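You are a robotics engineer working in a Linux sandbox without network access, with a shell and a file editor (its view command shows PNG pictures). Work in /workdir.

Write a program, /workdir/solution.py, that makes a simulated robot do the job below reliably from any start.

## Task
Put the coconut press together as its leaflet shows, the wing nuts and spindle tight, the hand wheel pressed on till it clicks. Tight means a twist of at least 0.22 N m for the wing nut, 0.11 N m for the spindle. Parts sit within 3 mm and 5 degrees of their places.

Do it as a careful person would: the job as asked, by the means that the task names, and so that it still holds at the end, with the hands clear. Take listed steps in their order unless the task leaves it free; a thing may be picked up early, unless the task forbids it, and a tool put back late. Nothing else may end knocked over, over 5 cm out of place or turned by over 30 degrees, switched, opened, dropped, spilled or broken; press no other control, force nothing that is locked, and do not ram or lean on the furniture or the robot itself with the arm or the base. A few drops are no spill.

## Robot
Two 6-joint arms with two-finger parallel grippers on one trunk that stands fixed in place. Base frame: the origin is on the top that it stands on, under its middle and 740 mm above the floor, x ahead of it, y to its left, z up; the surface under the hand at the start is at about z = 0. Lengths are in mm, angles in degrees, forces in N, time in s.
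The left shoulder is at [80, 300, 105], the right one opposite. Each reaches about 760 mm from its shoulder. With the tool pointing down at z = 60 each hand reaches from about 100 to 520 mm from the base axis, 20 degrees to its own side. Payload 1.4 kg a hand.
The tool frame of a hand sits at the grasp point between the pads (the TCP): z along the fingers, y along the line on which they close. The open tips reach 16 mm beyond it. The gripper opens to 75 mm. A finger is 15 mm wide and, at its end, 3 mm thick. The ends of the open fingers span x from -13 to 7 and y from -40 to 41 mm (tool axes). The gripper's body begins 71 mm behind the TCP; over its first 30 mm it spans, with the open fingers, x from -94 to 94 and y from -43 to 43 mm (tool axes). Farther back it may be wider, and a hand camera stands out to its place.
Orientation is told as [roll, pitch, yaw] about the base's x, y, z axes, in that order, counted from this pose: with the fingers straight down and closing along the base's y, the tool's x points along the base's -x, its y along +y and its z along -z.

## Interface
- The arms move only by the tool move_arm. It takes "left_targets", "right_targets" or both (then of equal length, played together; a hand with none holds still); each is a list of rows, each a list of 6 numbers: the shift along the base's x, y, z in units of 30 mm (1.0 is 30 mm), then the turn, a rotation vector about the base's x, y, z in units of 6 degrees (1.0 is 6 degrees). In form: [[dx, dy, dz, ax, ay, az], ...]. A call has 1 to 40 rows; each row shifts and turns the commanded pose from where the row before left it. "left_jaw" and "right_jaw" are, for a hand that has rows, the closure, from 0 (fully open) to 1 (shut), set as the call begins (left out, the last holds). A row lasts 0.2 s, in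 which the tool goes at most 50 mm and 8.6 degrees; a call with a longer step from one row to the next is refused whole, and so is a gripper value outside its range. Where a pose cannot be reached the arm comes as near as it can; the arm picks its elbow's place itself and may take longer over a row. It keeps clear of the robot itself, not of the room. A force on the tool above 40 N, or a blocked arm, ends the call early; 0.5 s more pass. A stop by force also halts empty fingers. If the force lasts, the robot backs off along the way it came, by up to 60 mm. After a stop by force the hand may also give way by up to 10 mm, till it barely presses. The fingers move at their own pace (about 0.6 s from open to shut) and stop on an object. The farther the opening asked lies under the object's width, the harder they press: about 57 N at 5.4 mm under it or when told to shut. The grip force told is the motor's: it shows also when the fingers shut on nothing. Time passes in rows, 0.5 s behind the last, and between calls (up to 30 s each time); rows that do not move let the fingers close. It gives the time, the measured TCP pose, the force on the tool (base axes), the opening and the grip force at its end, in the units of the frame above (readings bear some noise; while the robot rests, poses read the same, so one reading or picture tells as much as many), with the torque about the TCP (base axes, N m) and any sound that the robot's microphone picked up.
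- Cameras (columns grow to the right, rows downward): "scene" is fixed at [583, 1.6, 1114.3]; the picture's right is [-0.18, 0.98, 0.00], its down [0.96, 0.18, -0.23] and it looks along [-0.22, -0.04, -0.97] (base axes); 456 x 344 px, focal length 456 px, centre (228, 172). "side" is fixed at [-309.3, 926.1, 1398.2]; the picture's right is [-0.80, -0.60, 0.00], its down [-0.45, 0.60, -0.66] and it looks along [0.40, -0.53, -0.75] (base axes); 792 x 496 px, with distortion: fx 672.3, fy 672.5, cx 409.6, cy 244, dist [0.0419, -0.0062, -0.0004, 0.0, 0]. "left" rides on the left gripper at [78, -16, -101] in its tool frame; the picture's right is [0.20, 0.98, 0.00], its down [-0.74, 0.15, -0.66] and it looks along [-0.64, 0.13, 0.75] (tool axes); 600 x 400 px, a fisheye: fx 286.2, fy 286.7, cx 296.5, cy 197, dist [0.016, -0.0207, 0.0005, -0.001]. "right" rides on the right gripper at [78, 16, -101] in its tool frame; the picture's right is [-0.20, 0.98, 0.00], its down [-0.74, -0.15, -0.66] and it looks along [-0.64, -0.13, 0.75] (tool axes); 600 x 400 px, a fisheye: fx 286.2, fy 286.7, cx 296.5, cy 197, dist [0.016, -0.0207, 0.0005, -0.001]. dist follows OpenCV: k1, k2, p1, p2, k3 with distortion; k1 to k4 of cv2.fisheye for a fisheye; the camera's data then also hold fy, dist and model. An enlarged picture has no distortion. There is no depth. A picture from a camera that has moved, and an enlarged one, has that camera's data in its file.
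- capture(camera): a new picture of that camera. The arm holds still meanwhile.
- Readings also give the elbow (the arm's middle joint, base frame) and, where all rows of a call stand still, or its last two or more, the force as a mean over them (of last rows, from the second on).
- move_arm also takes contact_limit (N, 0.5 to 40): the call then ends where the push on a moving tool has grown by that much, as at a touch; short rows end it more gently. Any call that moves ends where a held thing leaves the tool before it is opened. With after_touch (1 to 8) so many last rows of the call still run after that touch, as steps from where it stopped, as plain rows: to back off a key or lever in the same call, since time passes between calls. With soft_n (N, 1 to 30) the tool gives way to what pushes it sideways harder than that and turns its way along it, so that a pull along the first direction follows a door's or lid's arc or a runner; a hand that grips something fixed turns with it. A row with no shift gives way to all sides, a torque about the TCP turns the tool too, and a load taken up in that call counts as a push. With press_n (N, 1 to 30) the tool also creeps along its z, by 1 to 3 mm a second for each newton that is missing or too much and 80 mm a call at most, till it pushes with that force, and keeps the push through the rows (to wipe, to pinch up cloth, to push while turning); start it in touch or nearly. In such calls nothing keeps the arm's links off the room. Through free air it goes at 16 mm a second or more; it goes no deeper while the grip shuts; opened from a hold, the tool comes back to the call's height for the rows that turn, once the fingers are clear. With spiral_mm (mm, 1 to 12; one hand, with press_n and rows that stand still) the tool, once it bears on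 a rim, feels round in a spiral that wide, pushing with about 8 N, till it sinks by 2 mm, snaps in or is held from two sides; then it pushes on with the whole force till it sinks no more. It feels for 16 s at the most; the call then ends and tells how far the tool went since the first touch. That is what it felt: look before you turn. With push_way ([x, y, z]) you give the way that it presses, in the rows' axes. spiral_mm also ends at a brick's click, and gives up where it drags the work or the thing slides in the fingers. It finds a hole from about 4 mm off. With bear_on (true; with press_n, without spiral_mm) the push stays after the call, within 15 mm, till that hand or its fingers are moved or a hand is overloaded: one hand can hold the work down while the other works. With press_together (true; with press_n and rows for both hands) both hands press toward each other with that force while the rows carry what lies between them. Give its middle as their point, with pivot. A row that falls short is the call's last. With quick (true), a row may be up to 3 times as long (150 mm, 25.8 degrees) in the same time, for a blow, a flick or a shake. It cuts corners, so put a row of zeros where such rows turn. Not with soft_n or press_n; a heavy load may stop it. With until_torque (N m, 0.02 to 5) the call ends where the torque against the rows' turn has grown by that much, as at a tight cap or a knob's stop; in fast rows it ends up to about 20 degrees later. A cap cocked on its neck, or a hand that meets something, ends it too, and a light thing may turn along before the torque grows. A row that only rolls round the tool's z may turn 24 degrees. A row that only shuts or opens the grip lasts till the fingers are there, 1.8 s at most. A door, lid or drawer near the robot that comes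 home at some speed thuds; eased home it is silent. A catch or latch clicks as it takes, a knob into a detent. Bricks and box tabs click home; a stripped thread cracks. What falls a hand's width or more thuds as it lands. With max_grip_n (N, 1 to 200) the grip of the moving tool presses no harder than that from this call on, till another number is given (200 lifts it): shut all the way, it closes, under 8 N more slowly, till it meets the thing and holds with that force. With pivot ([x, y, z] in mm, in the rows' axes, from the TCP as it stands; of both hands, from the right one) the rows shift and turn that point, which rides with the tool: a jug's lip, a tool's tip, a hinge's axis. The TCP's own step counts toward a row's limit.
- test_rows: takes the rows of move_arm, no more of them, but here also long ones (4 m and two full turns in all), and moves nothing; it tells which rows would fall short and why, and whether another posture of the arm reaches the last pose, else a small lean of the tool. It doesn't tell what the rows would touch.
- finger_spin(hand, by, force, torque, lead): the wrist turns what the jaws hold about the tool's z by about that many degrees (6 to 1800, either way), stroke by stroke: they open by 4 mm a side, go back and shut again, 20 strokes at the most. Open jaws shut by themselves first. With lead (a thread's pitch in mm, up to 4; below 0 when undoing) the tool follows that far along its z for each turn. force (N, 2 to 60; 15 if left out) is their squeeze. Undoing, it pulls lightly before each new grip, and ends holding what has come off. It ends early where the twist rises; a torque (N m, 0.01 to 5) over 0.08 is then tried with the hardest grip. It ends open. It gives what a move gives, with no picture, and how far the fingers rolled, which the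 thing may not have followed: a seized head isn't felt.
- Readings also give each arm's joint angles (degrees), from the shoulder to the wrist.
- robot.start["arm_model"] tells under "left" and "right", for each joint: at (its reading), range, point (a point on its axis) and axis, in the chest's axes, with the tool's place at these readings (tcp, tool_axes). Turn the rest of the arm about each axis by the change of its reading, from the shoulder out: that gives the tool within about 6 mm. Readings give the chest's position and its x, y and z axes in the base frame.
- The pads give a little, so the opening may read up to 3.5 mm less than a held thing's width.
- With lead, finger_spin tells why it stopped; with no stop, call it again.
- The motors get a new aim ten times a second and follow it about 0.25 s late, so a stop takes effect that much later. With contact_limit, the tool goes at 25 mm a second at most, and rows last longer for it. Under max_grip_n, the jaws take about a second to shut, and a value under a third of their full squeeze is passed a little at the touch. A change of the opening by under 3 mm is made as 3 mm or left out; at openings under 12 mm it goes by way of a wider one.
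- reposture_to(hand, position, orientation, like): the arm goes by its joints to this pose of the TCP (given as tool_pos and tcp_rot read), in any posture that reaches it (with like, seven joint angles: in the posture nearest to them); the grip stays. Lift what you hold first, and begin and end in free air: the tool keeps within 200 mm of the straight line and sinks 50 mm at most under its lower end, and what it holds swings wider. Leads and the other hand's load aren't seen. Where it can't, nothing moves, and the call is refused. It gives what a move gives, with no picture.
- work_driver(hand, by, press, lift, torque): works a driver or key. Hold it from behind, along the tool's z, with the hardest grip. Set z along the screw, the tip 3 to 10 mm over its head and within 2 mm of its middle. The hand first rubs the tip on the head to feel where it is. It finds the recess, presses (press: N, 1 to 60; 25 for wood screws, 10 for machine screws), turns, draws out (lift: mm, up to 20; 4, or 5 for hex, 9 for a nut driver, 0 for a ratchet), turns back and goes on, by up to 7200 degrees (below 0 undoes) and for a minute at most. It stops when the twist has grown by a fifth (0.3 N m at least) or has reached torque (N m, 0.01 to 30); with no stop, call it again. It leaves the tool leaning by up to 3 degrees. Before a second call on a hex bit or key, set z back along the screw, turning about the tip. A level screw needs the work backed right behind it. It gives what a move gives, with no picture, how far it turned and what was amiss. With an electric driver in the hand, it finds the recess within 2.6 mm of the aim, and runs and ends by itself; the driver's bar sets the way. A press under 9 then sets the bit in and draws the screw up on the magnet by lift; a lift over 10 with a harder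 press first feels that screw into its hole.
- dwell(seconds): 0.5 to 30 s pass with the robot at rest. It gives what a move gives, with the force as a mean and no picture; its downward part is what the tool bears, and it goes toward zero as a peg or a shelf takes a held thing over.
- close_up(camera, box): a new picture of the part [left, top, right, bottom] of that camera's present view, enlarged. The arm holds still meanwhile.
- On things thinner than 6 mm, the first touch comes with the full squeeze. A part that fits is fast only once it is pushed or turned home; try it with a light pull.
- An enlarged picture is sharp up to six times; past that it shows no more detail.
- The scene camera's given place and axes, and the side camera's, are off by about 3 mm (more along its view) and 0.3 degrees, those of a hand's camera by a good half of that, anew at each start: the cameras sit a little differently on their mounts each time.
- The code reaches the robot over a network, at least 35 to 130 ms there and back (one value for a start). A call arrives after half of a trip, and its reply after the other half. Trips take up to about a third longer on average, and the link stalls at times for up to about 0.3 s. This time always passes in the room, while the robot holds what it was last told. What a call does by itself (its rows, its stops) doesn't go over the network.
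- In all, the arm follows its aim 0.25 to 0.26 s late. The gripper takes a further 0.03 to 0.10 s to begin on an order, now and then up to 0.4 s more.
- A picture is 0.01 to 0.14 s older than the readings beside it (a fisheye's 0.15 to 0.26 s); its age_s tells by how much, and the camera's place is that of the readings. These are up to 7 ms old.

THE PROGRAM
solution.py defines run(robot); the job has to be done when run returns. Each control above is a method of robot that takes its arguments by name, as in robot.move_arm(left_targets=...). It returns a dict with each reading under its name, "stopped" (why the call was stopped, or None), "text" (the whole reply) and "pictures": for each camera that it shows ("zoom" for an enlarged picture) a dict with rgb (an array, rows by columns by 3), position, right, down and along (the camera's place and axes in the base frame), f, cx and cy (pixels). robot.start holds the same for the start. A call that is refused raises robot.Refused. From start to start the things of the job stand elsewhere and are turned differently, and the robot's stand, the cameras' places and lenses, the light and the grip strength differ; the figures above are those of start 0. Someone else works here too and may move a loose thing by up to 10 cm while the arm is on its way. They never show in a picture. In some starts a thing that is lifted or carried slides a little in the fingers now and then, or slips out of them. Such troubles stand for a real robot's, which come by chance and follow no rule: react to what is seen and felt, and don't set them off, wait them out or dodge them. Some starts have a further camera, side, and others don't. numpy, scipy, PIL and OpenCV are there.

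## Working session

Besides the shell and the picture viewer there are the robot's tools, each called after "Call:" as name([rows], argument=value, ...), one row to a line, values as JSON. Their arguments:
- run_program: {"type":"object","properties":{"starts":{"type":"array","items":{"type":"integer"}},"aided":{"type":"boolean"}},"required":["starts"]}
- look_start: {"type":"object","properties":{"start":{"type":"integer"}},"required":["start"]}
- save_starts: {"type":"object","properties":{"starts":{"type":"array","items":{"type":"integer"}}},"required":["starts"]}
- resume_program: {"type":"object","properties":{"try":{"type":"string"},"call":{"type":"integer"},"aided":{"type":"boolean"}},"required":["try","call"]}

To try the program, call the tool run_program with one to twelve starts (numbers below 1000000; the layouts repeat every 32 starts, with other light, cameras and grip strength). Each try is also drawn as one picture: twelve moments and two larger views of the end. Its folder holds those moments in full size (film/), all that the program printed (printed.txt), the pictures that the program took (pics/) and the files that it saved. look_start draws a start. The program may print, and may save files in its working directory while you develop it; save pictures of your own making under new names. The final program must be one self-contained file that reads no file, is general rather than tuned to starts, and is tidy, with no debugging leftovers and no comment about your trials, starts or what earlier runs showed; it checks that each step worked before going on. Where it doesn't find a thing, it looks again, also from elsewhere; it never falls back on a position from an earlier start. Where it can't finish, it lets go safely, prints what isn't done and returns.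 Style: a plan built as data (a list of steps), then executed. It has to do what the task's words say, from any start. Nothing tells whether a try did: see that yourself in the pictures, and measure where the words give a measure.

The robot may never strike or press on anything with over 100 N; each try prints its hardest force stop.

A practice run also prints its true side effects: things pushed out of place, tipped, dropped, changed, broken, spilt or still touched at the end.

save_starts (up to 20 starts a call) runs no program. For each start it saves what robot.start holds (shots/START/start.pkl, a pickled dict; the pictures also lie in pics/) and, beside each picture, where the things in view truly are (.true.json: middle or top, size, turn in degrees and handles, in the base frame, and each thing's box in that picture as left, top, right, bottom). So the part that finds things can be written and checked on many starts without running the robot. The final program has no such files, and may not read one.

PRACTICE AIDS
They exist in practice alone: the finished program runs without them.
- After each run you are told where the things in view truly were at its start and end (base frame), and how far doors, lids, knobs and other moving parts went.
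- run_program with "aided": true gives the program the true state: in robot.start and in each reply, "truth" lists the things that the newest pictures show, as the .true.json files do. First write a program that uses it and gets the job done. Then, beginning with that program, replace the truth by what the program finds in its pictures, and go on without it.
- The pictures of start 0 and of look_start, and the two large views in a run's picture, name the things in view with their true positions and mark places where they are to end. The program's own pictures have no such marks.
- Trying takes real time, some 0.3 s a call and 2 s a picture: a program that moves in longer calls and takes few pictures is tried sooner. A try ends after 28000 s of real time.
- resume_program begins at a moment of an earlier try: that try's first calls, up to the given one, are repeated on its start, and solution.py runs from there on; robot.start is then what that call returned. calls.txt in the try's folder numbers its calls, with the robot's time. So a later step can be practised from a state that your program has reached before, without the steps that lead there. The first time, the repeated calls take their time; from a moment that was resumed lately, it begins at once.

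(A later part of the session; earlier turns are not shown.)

```bash
cd /workdir && ls && wc -l src/* && df -h . | tail -1
```

```text
dev
pics
runs
shots
solution.py
src
src_c10
src_c5
src_c8
src_c9
start0
    11 src/00_head.py
   219 src/10_geometry.py
   193 src/20_parts.py
   256 src/30_view.py
   110 src/40_belief.py
    44 src/45_hand.py
   333 src/50_arm.py
   374 src/60_world.py
   215 src/70_plan.py
   169 src/80_moves.py
   142 src/82_fallen.py
   408 src/85_skills.py
   158 src/87_thread.py
    85 src/90_main.py
  2717 total
/dev/vda        252G   25G   57G  30% /
```

```bash
cd /workdir && cat dev/mk.sh dev/t_plan.py dev/t_drop.py && cat src/90_main.py
```

```text
#!/bin/bash
# mk.sh test.py [extra line]: build a development solution.py
cd /workdir; (for f in src/*.py; do cat $f; echo; echo; done; cat dev/harness.py; cat $1; echo "$2") > solution.py; python3 -c "import ast;ast.parse(open('/workdir/solution.py').read())"
RESUME = None; STEPS = range(11); QUIET = True
def run(robot):
    rb = Log(robot); w = None
    try:
        names = [s.part for s in PLAN]; steps = [PLAN[k] for k in STEPS]; step = None
        if RESUME:
            w = restore('/workdir/runs/%s/cp_%s.pkl' % (RESUME[0], RESUME[1].replace(' ', '_')), rb); steps = [s for s in steps if names.index(s.part) >= names.index(RESUME[1])]
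        else:
            w = Job(rb); w.get_ready(); compare(w.world); checkpoint(w, rb, 'begun')
        for step in steps:
            checkpoint(w, rb, step.part); ok = w.do(step); compare(w.world, [step.part, 'stand'])
            if not ok: print('NOT DONE', step.part); break
        checkpoint(w, rb, 'end'); w.stand_down(step)
    except Exception: traceback.print_exc()
    finally: rb.save()
CHANCE = 0.6; GATHER = True
class Askew(BaseException): pass
DROP = dict(armed=None, rng=None, count=0)
_send, _bring = Arm.send, Worker.bring
def send(self, aims, gap=None, **options):
    if DROP['armed'] and self.held and len(aims) > 5:
        DROP['armed'] = None; k = min(int(DROP['rng'].integers(4, 10)), len(aims) - 1)
        _send(self, aims[:k], gap, **options); drop(self, aims[k:k + 1])
    return _send(self, aims, gap, **options)
def drop(arm, aims):
    name, at = arm.held.name, arm.held.middle()
    _send(arm, [*aims, aims[-1]], arm.opening); arm.jaws(0, rows=6); arm.robot.capture(camera='scene')
    t = true_of(name, at); DROP['last'] = t
    trace('DROP', name, at, 'lies', t['centre'], 'tilt', t['tilt'], 'z', t['foot_top_z'])
    raise Trouble('injected drop')
def true_of(name, at):
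    return min((t for n, t in DEV['truth'][name.split()[-1]]), key=lambda t: np.linalg.norm(np.array(t['centre'][:2]) - at[:2]))
def bring(self, arm, step, way):
    if step.part in DROP['parts']: DROP['parts'].remove(step.part); DROP['armed'] = True
    return _bring(self, arm, step, way)
Arm.send, Worker.bring = send, bring
def askew(name, t):
    return t['foot_top_z'][0] > 3 or (abs(t['tilt'] - 82) > 5 if name == 'spindle' else t['tilt'] > 3)
def gather(w, thing):
    W, rb, rng = w.world, w.world.robot, DROP['rng']
    for arm in w.arms:
        if arm.held: arm.held = None; w.let_go(arm)
    rb.capture(camera='scene'); t = true_of(thing.name, np.array(DROP['last']['centre'], float)); c = np.array(t['centre'], float)
    lost = thing.middle(); thing.sure = False; W.lose(thing)
    r = t['size'][0] / 2 if thing.name != 'crossbar' else 60
    W.ghosts[thing] = (turned((0, 0, 0), (r, 0, 0), (r, t['foot_top_z'][1], 0), (0, t['foot_top_z'][1], 0)), flat(*c[:2]))
    views = []
    def keep(camera):
        whole = rb.capture(camera=camera.name)['pictures'][camera.name]; aim = c + rng.normal(size=3) * [10, 10, 0]; s = thing.shape.radius + 30
        class R:
            def close_up(s, **k): r = rb.close_up(**k); s.p = r['pictures']['zoom']; return r
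            def capture(s, **k): s.p = None; return {'pictures': {camera.name: whole}}
        W.robot = R(); W.robot.p = None
        try: W.picture(camera, aim + np.vstack([np.eye(3), -np.eye(3)]) * s); zoom = W.robot.p
        finally: W.robot = rb
        views.append(dict(camera=camera.name, pose=camera.pose(), whole=whole, zoom=zoom, aim=aim, balls=np.vstack([a.bulk() for a in w.arms]),
                          things={n: x.pose() for n, x in W.things.items() if x.known}))
    for arm in w.arms: w.park(arm)
    for camera in W.fixed: keep(camera)
    for distance, steep in ((310, 1.0), (250, 1.0), (250, 0.0)):
        arm = w.face(c, distance, steep)
        if arm: W.orient(arm); keep(arm.camera)
    DROP['count'] += 1
    pickle.dump(dict(part=thing.name, truth=t, lost=lost, views=views, top=W.top, bare=W.bare, all={k: [e[1] for e in v] for k, v in DEV['truth'].items()}), open('sample_%d.pkl' % DROP['count'], 'wb'))
    trace('SAMPLE', DROP['count'], thing.name, t['centre'], t['tilt'])
def throw(w, step):
    """Drop a part so that it overlaps something."""
    W, rng = w.world, DROP['rng']; thing = W[step.part]
    choice = max((w.best(a, thing, w.table_merits(a, thing, thing.pose()[None])[0], *w.seat_merits(a, step)) for a in w.arms), key=lambda c: c.merit)
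    if choice.merit <= 0: choice = w.relay(step)[0]
    if choice.merit <= 0: return
    arm = choice.arm; w.clear_for(arm); w.pick(thing, choice)
    hold = inv(thing.pose()) @ arm.pose(); R = (w.seat(step) @ choice.way)[:3, :3]
    others = [x for x in W.things.values() if x.known and x is not thing and x.name != 'leaflet' and x.parent is None] + [W['stand']] * 6
    room = Room(W, arm, alone=True)
    for _ in range(400):
        o = others[rng.integers(len(others))]; p = apply(o.pose(), o.shape.skin[rng.integers(len(o.shape.skin))])
        p = p + np.r_[rng.normal(size=2) * thing.shape.radius * 0.45, rng.uniform(30, 110)]
        T = frame(p, R if rng.uniform() < .5 else thing.pose()[:3, :3]) @ hold; q = joints_for(T, arm.base)
        if arm.ease(q) > 6 and room.clearance(q) > 20: break
    else: return w.lay_down(arm, step)
    w.go(arm, T)
    try: drop(arm, [arm.aim])
    except Trouble: pass
    gather(w, thing)
def run(robot):
    rb = Log(robot); rng = DROP['rng'] = np.random.default_rng(int(robot.start['pictures']['scene']['rgb'].sum()))
    DROP['parts'] = [s.part for s in PLAN if rng.uniform() < CHANCE]
    try:
        w = Job(rb); w.get_ready(); checkpoint(w, rb, 'begun'); step = None; left = list(PLAN); _recover = w.recover
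        def recover(self, step):
            t = DROP.pop('last', None)
            if GATHER and t and askew(step.part, t) and np.linalg.norm(np.array(t['centre']) - apply(self.seat(step), self.world[step.part].shape.centre)) > 6:
                DROP['last'] = t; raise Askew()
            Worker.recover(self, step)
        Job.recover = recover
        try:
            while left:
                step = left.pop(0); checkpoint(w, rb, step.part); ok = w.do(step); compare(w.world, [step.part, 'stand'])
                if not ok: print('NOT DONE', step.part); break
            checkpoint(w, rb, 'end'); w.stand_down(step)
            if ok: return
        except Askew:
            print('ASKEW', step.part, DROP['last']); DROP['parts'] = []; gather(w, w.world[step.part])
        DROP['parts'] = []
        for step in (PLAN[::-1] if GATHER else []):
            try:
                if w.world[step.part].known and w.world[step.part].parent is None:
                    if not w.world[step.support].known: step = Step(step.part, 'stand', flat(0, 0, z=DECK + 40), (10,), 1)
                    throw(w, step)
            except MISHAPS as trouble:
                trace('TROUBLE', step.part, trouble, where=True)
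                try: w.stand_down(step)
                except MISHAPS: pass
    except Exception: traceback.print_exc()
    finally: rb.save()
# ---------------------------------------------------------------- the job

PLAN = [
    Step("beaker", "stand", flat(0, RING_Y, z=PLATE), (44, 6), 0.7),
    Step("pan", "stand", flat(0, 0, z=DECK), (12,), 0.8, free=False),
    Step("sieve", "pan", flat(0, 0, z=4.2), (8,), 0.8),
    Step("bag", "sieve", flat(0, 0, z=4.7), (16,), 0.7, 0.3, beside=("pan",)),
    Step("cylinder", "pan", flat(0, 0, z=4.1), (70, 9), 0.8, 0.5, beside=("bag",)),
    Step("piston", "cylinder", flat(0, 0, z=51), (37,), 0.7, 0.6),
    Step("crossbar", "stand", flat(0, 0, z=SHOULDER), (26,), 0.6, free=False),
    Step("first nut", "stand", flat(POST_X, 0, z=SHOULDER + 12), (14,), 0.5, finish="screw", thread=(1.5, 6, 0.22)),
    Step("second nut", "stand", flat(-POST_X, 0, z=SHOULDER + 12), (14,), 0.5, finish="screw", thread=(1.5, 6, 0.22)),
    Step("spindle", "crossbar", flat(0, 0, z=0.6), (21.5,), 0.6, finish="screw", thread=(5, 4, 0.11)),
    Step("wheel", "spindle", flat(0, 0, z=63.7), (11,), 0.6, finish="press_on"),
]


class Job(Fitter):
    ATTEMPTS = 7

    def get_ready(self):
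        for _ in range(3):
            try:
                self.begin()
                return True
            except MISHAPS as trouble:
                print(f"looking round: {trouble}")
                trace("TROUBLE", "begin", trouble, where=True)
        return False

    def attempt(self, step):
        thing = self.world[step.part]
        for other in self.world.things.values():
            if other.fallen and not other.known:
                self.retrieve(other)
        self.take_stock()
        if not thing.known and not thing.fallen:
            self.search()
        if not thing.known:
            self.retrieve(thing)
        if not thing.known:
            self.suppose_seated(step)
            raise Trouble(f"the {thing.name} is not on the table")
        self.check_turn(thing)
        if not self.seated(step):
            self.take_to_seat(step)
            self.check_turn(thing)
            if not self.seated(step):
                raise Trouble(f"the {thing.name} does not sit right")
        if step.pitch:
            self.tighten(step)

    def do(self, step):
        """Carry out a step, trying again after trouble; true if it is done."""
        for arm in self.arms:
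            arm.heard = ""
        for count in range(self.ATTEMPTS):
            try:
                if count:
                    self.recover(step)
                self.attempt(step)
                return True
            except MISHAPS as trouble:
                print(f"{step.part}: {trouble}")
                trace("TROUBLE", step.part, trouble, where=True)
        return False

    def stand_down(self, step):
        """Leave the hands empty and clear of the work."""
        for arm in self.arms:
            actions = [lambda: arm.held and self.unload(arm, step)] * 2
            for action in (*actions, lambda: arm.held or self.let_go(arm), lambda: self.park(arm)):
                try:
                    action()
                except MISHAPS as trouble:
                    print(f"{arm.name} arm: {trouble}")


def run(robot):
    job, left = Job(robot), list(PLAN)
    if job.get_ready():
        while left and job.do(left[0]):
            left.pop(0)
    job.stand_down((left or PLAN)[0])
    print("Not done: " + ", ".join(step.part for step in left) if left else "The press is put together.")
```

```bash
cd /workdir
cp -r src src_c11; cat src/85_skills.py
```

```text
# ---------------------------------------------------------------- picking and placing

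class Step:
    """A part and its seat, a frame on a support (None: the table); free: its turn about the vertical is free.

    gates: the heights above the seat at which the part has to pass something closely;
    slack: how exactly it has to be aimed there; leeway: how far it may be set toward the middle of the stand;
    finish: the Worker's method that ends the step; beside: other parts that show where the seat is;
    thread: its pitch, its turns and the twist that is tight.
    """

    def __init__(self, part, support, seat, gates, slack, leeway=0.0, free=True, finish="set_down", beside=(),
                 thread=(0, 0, 0)):
        self.part, self.support, self.offset, self.gates = part, support, seat, gates
        self.slack, self.leeway, self.free, self.finish, self.beside = slack, leeway, free, finish, beside
        self.pitch, self.turns, self.torque = thread

    def tolerance(self, thing):
        lean = np.clip(100 / thing.shape.radius, 1, 2)
        turn = 8 if self.free else np.degrees(self.slack / thing.shape.radius) + 0.2
        return np.array([self.slack, self.slack, 2.5, lean, lean, turn])


class Planner(Retriever):
    """Chooses arm and grip for a step."""

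    def seat(self, step):
        if not step.support:
            return step.offset
        seat = self.world[step.support].pose() @ step.offset
        inward = (self.world["stand"].pose() - seat)[:3, 3] * [1, 1, 0]
        return shifted(seat, unit(inward) * min(np.linalg.norm(inward), step.leeway))

    def unbar(self):
        for arm in self.arms:
            arm.barred.clear()

    def table_merits(self, arm, thing, poses, which):
        """Merits of some grips on a thing that would lie at each of the poses: (pose, grip, like turn of the part)."""
        grips = grips_of(thing)
        tools = poses[:, None, None] @ alike(thing.kind) @ grips.frames[which, None]
        merits, level = np.full(tools.shape[:3], -1.0), np.abs(tools[..., 2, 1]) < 0.14
        gaps = np.broadcast_to(grips.openings[which, None], merits.shape)
        merits[level] = Room(self.world, arm, (thing,), alone=True).merits(tools[level], gaps[level], (0, 15, 30))
        return merits

    def pick_merits(self, arm, thing):
        """Merits of each grip (rows) on a thing as it lies, for each like turn of it (columns)."""
        grips, room = grips_of(thing), Room(self.world, arm, alone=True)
        tools, need = thing.pose() @ alike(thing.kind) @ grips.frames[:, None], 0.5 if thing.fallen else 1
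        if thing.askew():
            return room.merits(tools, grips.openings[:, None], (0, 15, 30, 50), True, need)
        merits = room.merits(tools, grips.openings[:, None], (0, 15, 30), False, need)
        return np.where(np.abs(tools[..., 2, 1]) < 0.17, merits, -1)

    def seat_merits(self, arm, step):
        """Merits of each grip (rows) for each way (columns) in which the part may be turned at its seat."""
        thing, seat, top = self.world[step.part], self.seat(step), max(step.gates)
        grips, ways = grips_of(thing), turns(15) if step.free else alike(thing.kind)
        room = Room(self.world, arm, (thing,), [] if step.free else [(thing.shape, seat)], True)
        lifts = (top - 5, top + 22) if step.pitch else (0, top / 2 + 6, top + 22)
        merits = room.merits(seat @ ways @ grips.frames[:, None], grips.openings[:, None], lifts)
        merits[~grips.firm] = -1
        if step.pitch:
            merits = np.min([np.roll(merits, k, 1) for k in range(4)], axis=0)
        return merits, ways

    def best(self, arm, thing, pick, place, ways, which=slice(None)):
        """The best choice from the merits of picking (grip, like turn) and of placing (grip, way)."""
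        grips, a, b = grips_of(thing), pick.max(1), place.max(1)
        merit = np.where(np.minimum(a, b) > 0, np.minimum(a, b) + 0.2 * (a + b) - grips.costs[which] + 1.5, 0)
        g = merit.argmax()
        like, row = alike(thing.kind)[pick[g].argmax()], np.arange(len(grips.frames))[which][g]
        return grips.choice(merit[g], arm, row, like @ grips.frames[row], ways[place[g].argmax()] @ inv(like))

    def choose(self, step):
        thing = self.world[step.part]
        return max((self.best(arm, thing, self.pick_merits(arm, thing), *self.seat_merits(arm, step))
                    for arm in self.arms), key=lambda choice: choice.merit)

    def free_places(self, thing, rest, count):
        """Poses at random in which the thing would lie at rest on bare table, well clear of all else."""
        world = self.world
        cells = AREA[(ndimage.distance_transform_edt(world.top) * CELL > 45) & (world.bare > 0)]
        cells = cells[np.min([np.linalg.norm(cells - arm.base[:2], axis=1) for arm in self.arms], axis=0) < 470]
        cells = cells[self.random.integers(len(cells), size=40 * count)]
        poses = frame(np.c_[cells, np.zeros(len(cells))], spin(2, self.random.uniform(0, 360, len(cells)))) @ rest
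        skin = thing.shape.skin[::len(thing.shape.skin) // 60 + 1]
        balls = placed(poses, np.c_[skin, np.zeros(len(skin))])
        bare = ndimage.map_coordinates(world.bare, np.moveaxis(balls[..., :2] - AREA[0, 0], -1, 0) / CELL, order=0)
        clear = Room(world, self.arms[0], (thing,)).apart(balls[..., :3].reshape(-1, 3)).reshape(len(poses), -1)
        poses = poses[(clear.min(1) > 22) & bare.all(1)][:count]
        if not len(poses):
            raise Trouble("no free place on the table")
        return poses

    def onward(self, step, poses):
        """For each pose on the table, the merit of the best grip that takes the part from there to its seat."""
        thing, best = self.world[step.part], np.zeros(len(poses))
        for arm in self.arms:
            place = self.seat_merits(arm, step)[0]
            which = leading(thing, place)
            merits = np.minimum(self.table_merits(arm, thing, poses, which).max(2), place[which].max(1))
            best = np.maximum(best, (merits - 0.5 * grips_of(thing).costs[which]).max(1, initial=0))
        return best

    def relay(self, step):
        """The choice that best takes the part to a better place on the table, and the step to that place."""
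        thing, found = self.world[step.part], []
        poses = self.free_places(thing, thing.kind.rest, 250)
        onward = self.onward(step, poses)
        order = np.argsort(-onward)[:60]
        for arm in self.arms:
            pick = self.pick_merits(arm, thing)
            which = leading(thing, np.where(grips_of(thing).within(62, thing.kind.rest)[:, None], pick, -1))
            for k, place in zip(order, self.table_merits(arm, thing, poses[order], which)) if which else ():
                choice = self.best(arm, thing, pick[which], place, alike(thing.kind), which)
                merit = choice.merit and max(choice.merit + onward[k] - 1.3, (choice.merit + onward[k]) / 20)
                found.append((choice._replace(merit=merit), poses[k]))
        choice, pose = max(found, key=lambda entry: entry[0].merit, default=(Choice(0, *[None] * 5), None))
        return choice, Step(step.part, None, pose, (0,), 4, free=False)

    def airy_tools(self, arm, thing):
        """Tool frames at random in which the arm would hold a thing in free air, between the arms."""
        count, room = 9000, Room(self.world, arm, (thing,), alone=True)
        turn, pitch, roll = self.random.uniform((-180, 0, -180), (180, 150, 180), (count, 3)).T
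        tools = frame(self.random.uniform((200, -170, 130), (480, 170, 380), (count, 3)),
                      spin(2, turn) @ spin(1, -pitch) @ spin(2, roll) @ DOWN)
        tools = tools[arm.ease(joints_for(tools, arm.base)) > 12]
        return tools[(room.clearance(joints_for(tools, arm.base)) > 35)
                     & (room.apart(tools[:, :3, 3]) > min(1.4 * thing.shape.radius, 50))]

    def meetings(self, giver, thing):
        """Ways to pass a thing to the other hand, which can set it down right: (merit, both choices, its pose)."""
        grips, taker, likes = grips_of(thing), giver.other, alike(thing.kind)
        pick, airy = self.pick_merits(giver, thing), self.airy_tools(giver, thing)
        rows = np.repeat(np.flatnonzero(grips.within(36, thing.kind.rest)), len(likes))
        takes = np.resize(likes, (len(rows), 4, 4)) @ grips.frames[rows]
        hands = np.array([placed(T, taker.hand(grips.openings[k])) for T, k in zip(takes, rows)])
        for g in leading(thing, pick):
            give = likes[pick[g].argmax()] @ grips.frames[g]
            apart = nearest(placed(give, giver.hand(grips.openings[g])), hands)
            worth = np.minimum(apart, 8) / 8 - grips.costs[rows] - 0.3 * takes[:, :3, 2] @ give[:3, 2]
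            few = [k for k in np.argsort(-worth) if apart[k] > 2][:40]
            tools = airy[:, None] @ inv(give) @ takes[few]
            ease = np.min([taker.ease(joints_for(tools @ frame(-back * Z), taker.base)) for back in (0, 60)], axis=0)
            merit = np.where(ease > 8, np.minimum(ease, 25) / 25 + worth[few] + pick[g].max() + 3, 0)
            for i, k in zip(*np.unravel_index(np.argsort(-merit, axis=None)[:min(30, (merit > 0).sum())], merit.shape)):
                yield (merit[i, k], grips.choice(1, giver, g, give), grips.choice(1, taker, rows[few[k]], takes[few[k]]),
                       airy[i] @ inv(give))

    def meeting(self, thing):
        """The best way to pass a thing from hand to hand: both choices and its pose in the air."""
        ways = [way for giver in self.arms for way in self.meetings(giver, thing)]
        for _, give, take, pose in sorted(ways, key=lambda way: -way[0]):
            room = Room(self.world, take.arm, (thing,))
            room.beware_of(give.arm.balls(joints_for(pose @ give.grip, give.arm.base), give.opening))
            if (room.merits(pose @ take.grip[None], take.opening, (0, 30, 60), True) > 0.5).all() \
                    and room.apart(apply(pose, thing.shape.skin)).min() > 25:
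                return give, take, pose
        raise Trouble(f"no hand gets at the {thing.name} as it lies")


def leading(thing, merits):
    """The numbers of the best few grips."""
    return [g for g in np.argsort(grips_of(thing).costs - merits.max(1) + 9 * (merits.max(1) <= 0))[:10]
            if merits[g].max() > 0]


class Worker(Planner):
    IN_HAND = [3, 1, 3, 3, 5, 3]

    def hover(self, thing, tool, up=Z):
        """The lift of the tool at which its fingertips are well above the thing."""
        return min(((apply(thing.pose(), thing.shape.corners) - tool[:3, 3]) @ up).max() + 42, 70)

    def pick(self, thing, choice):
        world, arm = self.world, choice.arm
        up = -(thing.pose() @ choice.grip)[:3, 2] if thing.askew() else Z
        tool = lambda lift: shifted(thing.pose() @ choice.grip, lift * up)
        high, arm.opening = self.hover(thing, tool(0), up), choice.opening
        arm.barred.append(tool(0))
        self.go_over(arm, tool(0), high, up)
        missing, lay = self.missing(), thing.local
        world.orient(arm)
        if self.missing() != missing or not (world.look_at if thing.parent else world.confirm)(arm.camera, thing) \
                or thing.local is not lay:
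            raise Trouble(f"things are not as they were at the {thing.name}")
        if not (Room(world, arm, (thing,)).spare(joints_for(tool(0), arm.base), arm.opening) > 0.4
                and arm.reaches(arm.line(tool(-1)))):
            raise Trouble(f"the hand cannot get to the {thing.name} this way")
        arm.glide(arm.line(tool(high - 20)), pace=10)
        if world.look_at(arm.camera, thing) == 0:
            raise Trouble(f"the {thing.name} is not where it was")
        arm.settle(tool(high - 20), PAD, [3, 3, 6, 3, 3, 3], 3)
        arm.glide(arm.line(tool(0)), pace=10)
        world.look_at(arm.camera, thing)
        if arm.settle(tool(0), PAD, [1.6, 1.6, 1.4, 2.5, 2.5, 3], 4)[1] > 2.2:
            raise Trouble(f"the fingers do not get round the {thing.name}")
        arm.jaws(0, rows=7, max_grip_n=grips_of(thing).force)
        trace("gripped", thing.name, arm.gap, arm.squeeze)
        if not choice.width - 4.5 < arm.gap < choice.width + 4:
            raise Trouble(f"the fingers did not get the {thing.name}")
        arm.held, arm.width = thing, arm.gap
        arm.drag.carry(min(thing.shape.radius / 350, 0.2))
        thing.hang_on(arm, [0.8, 1.2, 0.8, 1.5, 1.5, 1.5], self.IN_HAND)
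        if arm.other.held:
            arm.other.held = None
            self.let_go(arm.other, endwise=True)
        else:
            self.rise(arm, 35)
        self.check_hold(arm)
        arm.barred.pop()

    def check_hold(self, arm):
        thing = arm.held
        self.world.belief.loosen(thing.name, [0.1, 0.05, 0.1, 0.1, 0.2, 0.1])
        if not self.world.look_at(arm.camera, thing):
            raise Trouble(f"the {thing.name} is not in the hand as it was")
        trace("hold", thing.name, arm.gap, arm.squeeze, self.world.belief[thing.name])

    def measure(self, arm, step):
        """Look at the held part and at its seat with every camera that can see them."""
        world, thing = self.world, arm.held
        self.check_hold(arm)
        if step.support:
            around = [world[name] for name in (step.support, *step.beside)]
            points = np.vstack([apply(T, thing.shape.corners * [1.25, 1.25, 1]) for T in (thing.pose(), self.seat(step))])
            world.look(arm.camera, around, points)
            for camera in world.fixed:
                world.look(camera, [*around, thing], points)
            trace("relative", thing.name, (inv(self.seat(step)) @ thing.pose())[:3, 3], lean_of(thing.pose()), "sd", np.sqrt(np.diag(thing.seen_from(world[step.support])[1])))

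    def height(self, step):
        return self.world[step.part].pose()[2, 3] - self.seat(step)[2, 3]

    def misfit(self, step):
        """How far the part is from its seat, or from its thread, in multiples of what will do."""
        thing = self.world[step.part]
        T = inv(self.seat(step)) @ thing.pose()
        turn = 0 if step.free else wrap(yaw_of(T), 360 / thing.kind.fold)
        return max(np.hypot(*T[:2, 3]) / 2.2, (T[2, 3] - step.turns * step.pitch) / 2.4, -T[2, 3] / 4,
                   lean_of(T) / 4, abs(turn) / 4)

    def clicked(self):
        return any(sound in arm.heard for arm in self.arms for sound in ("snap", "click"))

    def seated(self, step):
        return self.clicked() if step.finish == "press_on" else self.misfit(step) < 1

    def align(self, arm, step, tool, gate, fine=1.0):
        """Hold the part just over a gate, exactly in line with its seat."""
        thing = arm.held
        arm.glide(arm.line(tool(gate + 4)), pace=8, free=gate == step.gates[0])
        for _ in range(3):
            self.measure(arm, step)
            foot = (inv(arm.pose()) @ thing.pose())[:3, 3]
            if not arm.settle(tool(gate + 4), foot, fine * step.tolerance(thing))[0]:
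                break

    def bring(self, arm, step, way):
        """Carry the held part over its seat; gives the tool's frame for each height of the part above it."""
        thing = arm.held
        tool = lambda lift: shifted(self.seat(step) @ way @ inv(thing.pose()) @ arm.pose(), lift * Z)
        over = tool(step.gates[0])
        self.go(arm, shifted(over, min(22, arm.headroom(over)) * Z))
        self.world.orient(arm)
        self.measure(arm, step)
        self.align(arm, step, tool, step.gates[0])
        return tool

    def lower(self, arm, step, tool):
        """Lower the held part through its gates."""
        thing = arm.held
        for gate in step.gates:
            for attempt in range(5):
                if attempt or gate != step.gates[0]:
                    self.align(arm, step, tool, gate)
                arm.glide(arm.line(tool(max(gate - 7 - 2 * attempt, -3))), pace=5, free=False)
                self.check_hold(arm)
                trace("gate", gate, self.height(step), arm.force, (inv(self.seat(step)) @ thing.pose())[:2, 3])
                if self.height(step) < gate - 3:
                    break
            else:
                raise Trouble(f"the {thing.name} does not go in")

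    def set_down(self, arm, step, tool):
        thing, world = arm.held, self.world
        if step.support:
            self.lower(arm, step, tool)
        goal = 0.0
        for _ in range(20):
            goal = max(self.height(step) - 12, -2.5) if goal > -2.5 else goal - self.height(step)
            arm.glide(arm.line(tool(goal)), pace=5, free=False, still=2)
            trace("down", goal, self.height(step), arm.force, (inv(self.seat(step)) @ thing.pose())[:2, 3])
            if self.height(step) > goal + 8 or (goal <= -2.5 and self.height(step) < 1.2):
                break
        self.measure(arm, step)
        if self.height(step) > 5:
            raise Trouble(f"the {thing.name} does not go down")
        if step.support and np.linalg.norm((thing.pose() - self.seat(step))[:2, 3]) > 1:
            self.align(arm, step, tool, -3, 0.7)
        self.release(arm, world["stand"] if step.support else None)
        seen = [world.look_at(camera, thing, [world[step.support]] if step.support else [])
                for camera in (arm.camera, *world.fixed)]
        trace("placed", thing.name, seen, (inv(self.seat(step)) @ thing.pose())[:3, 3], lean_of(thing.pose()), "in stand", (inv(world["stand"].pose()) @ thing.pose())[:3, 3])
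        if not any(seen):
            raise Trouble(f"the {thing.name} is not where it was put")

    def release(self, arm, parent):
        arm.held.hang_on(parent, [0.7, 0.7, 0.7, 0.7, 0.7, 1], [2, 2, 2, 2, 2, 2])
        arm.held = None
        self.let_go(arm)

    def let_go(self, arm, endwise=False):
        arm.jaws(arm.opening, rows=3)
        arm.drag.carry(0)
        self.rise(arm, *(45, -arm.pose()[:3, 2]) if endwise else (20,))

    def carry_out(self, step, choice):
        trace("choose", step.part, step.support, choice.arm.name, choice.merit, choice.width, lean_of(DOWN @ choice.grip[:3, :3]), self.seat(step)[:3, 3])
        self.clear_for(choice.arm)
        self.pick(self.world[step.part], choice)
        getattr(self, step.finish)(choice.arm, step, self.bring(choice.arm, step, choice.way))

    def turn_over(self, step):
        """Pass the part from one hand to the other, and set it down the right way up."""
        thing = self.world[step.part]
        give, take, pose = self.meeting(thing)
        trace("meeting", give.arm.name, give.width, take.width, pose[:3, 3], lean_of(pose), (pose @ give.grip)[:3, 2], (pose @ take.grip)[:3, 2])
        self.clear_for(give.arm)
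        self.pick(thing, give)
        self.go(give.arm, pose @ inv(thing.pose()) @ give.arm.pose())
        self.check_hold(give.arm)
        self.pick(thing, take)
        self.lay_down(take.arm, step)

    def take_to_seat(self, step):
        """Take the part to its seat, by way of a better place on the table where no good grip does it at once."""
        thing, choice = self.world[step.part], self.choose(step)
        for count in range(4):
            if choice.merit > (0 if count else 1.6):
                break
            first, relay = self.relay(step)
            if first.merit > (choice.merit and choice.merit + 0.25):
                self.carry_out(relay, first)
            elif thing.askew() and not choice.merit:
                self.turn_over(step)
            else:
                break
            choice = self.choose(step)
        if choice.merit <= 0:
            self.unbar()
            raise Trouble(f"no grip takes the {step.part} to its seat")
        self.carry_out(step, choice)

    def lay_down(self, arm, step):
        """Put the held part on a free place on the table, as it usually lies if the hand can."""
        thing, ways, hold = arm.held, alike(arm.held.kind), inv(arm.held.pose()) @ arm.pose()
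        for rest in (thing.kind.rest, thing.kind.resting(DOWN @ hold[:3, :3].T)):
            poses = self.free_places(thing, rest, 150)
            tools = poses[:, None] @ ways @ hold
            merits = Room(self.world, arm, alone=True).merits(tools, arm.opening, (0, 15, 30))
            if merits.max() > 0:
                break
            thing.fallen = True
        worth = np.where(merits > 0, merits + self.onward(step, poses)[:, None] - np.abs(tools[..., 2, 1]), -9)
        k, way = np.unravel_index(worth.argmax(), worth.shape)
        aside = Step(step.part, None, poses[k], (0,), 4, free=False)
        self.clear_for(arm)
        self.rise(arm, 10)
        self.set_down(arm, aside, self.bring(arm, aside, ways[way]))

    def suppose_seated(self, step, yaw=0.0):
        self.world[step.part].put(step.offset @ flat(0, 0, yaw, step.turns * step.pitch), [1] * 6,
                                  self.world[step.support], [3, 3, 4, 4, 4, 30 if step.free else 5])

    def unload(self, arm, step):
        """Be rid of the held part: let go of it at its seat or lay it down, if it is still in the hand."""
        world, thing = self.world, arm.held
        arm.jaws(None)
        if arm.gap < 1.5 or (arm.gap < arm.width - 4 and arm.squeeze < 3):
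            arm.held, thing.fallen, T = None, True, inv(self.seat(step)) @ thing.pose()
            if np.hypot(*T[:2, 3]) < 40:
                self.suppose_seated(step, yaw_of(T))
            else:
                world.lose(thing)
            return self.let_go(arm)
        thing.play = 2.5 * np.array(self.IN_HAND)
        world.look_at(arm.camera, thing)
        if self.seated(step) or self.misfit(step) < 1:
            self.release(arm, world["stand"])
        else:
            self.lay_down(arm, step)

    def recover(self, step):
        """After trouble: get the hands empty and clear, and see where the part is."""
        thing = self.world[step.part]
        for arm in sorted(self.arms, key=lambda arm: bool(arm.held)):
            if arm.held:
                self.unload(arm, step)
            elif Room(self.world, arm).clearance(arm.joints()) < 12:
                self.let_go(arm, endwise=thing.known and thing.askew())
        if thing.known and thing.parent:
            self.recheck(thing)
        if thing.known and thing.parent and self.height(step) < -5:
            self.world.lose(thing)
        thing.sure = False
```

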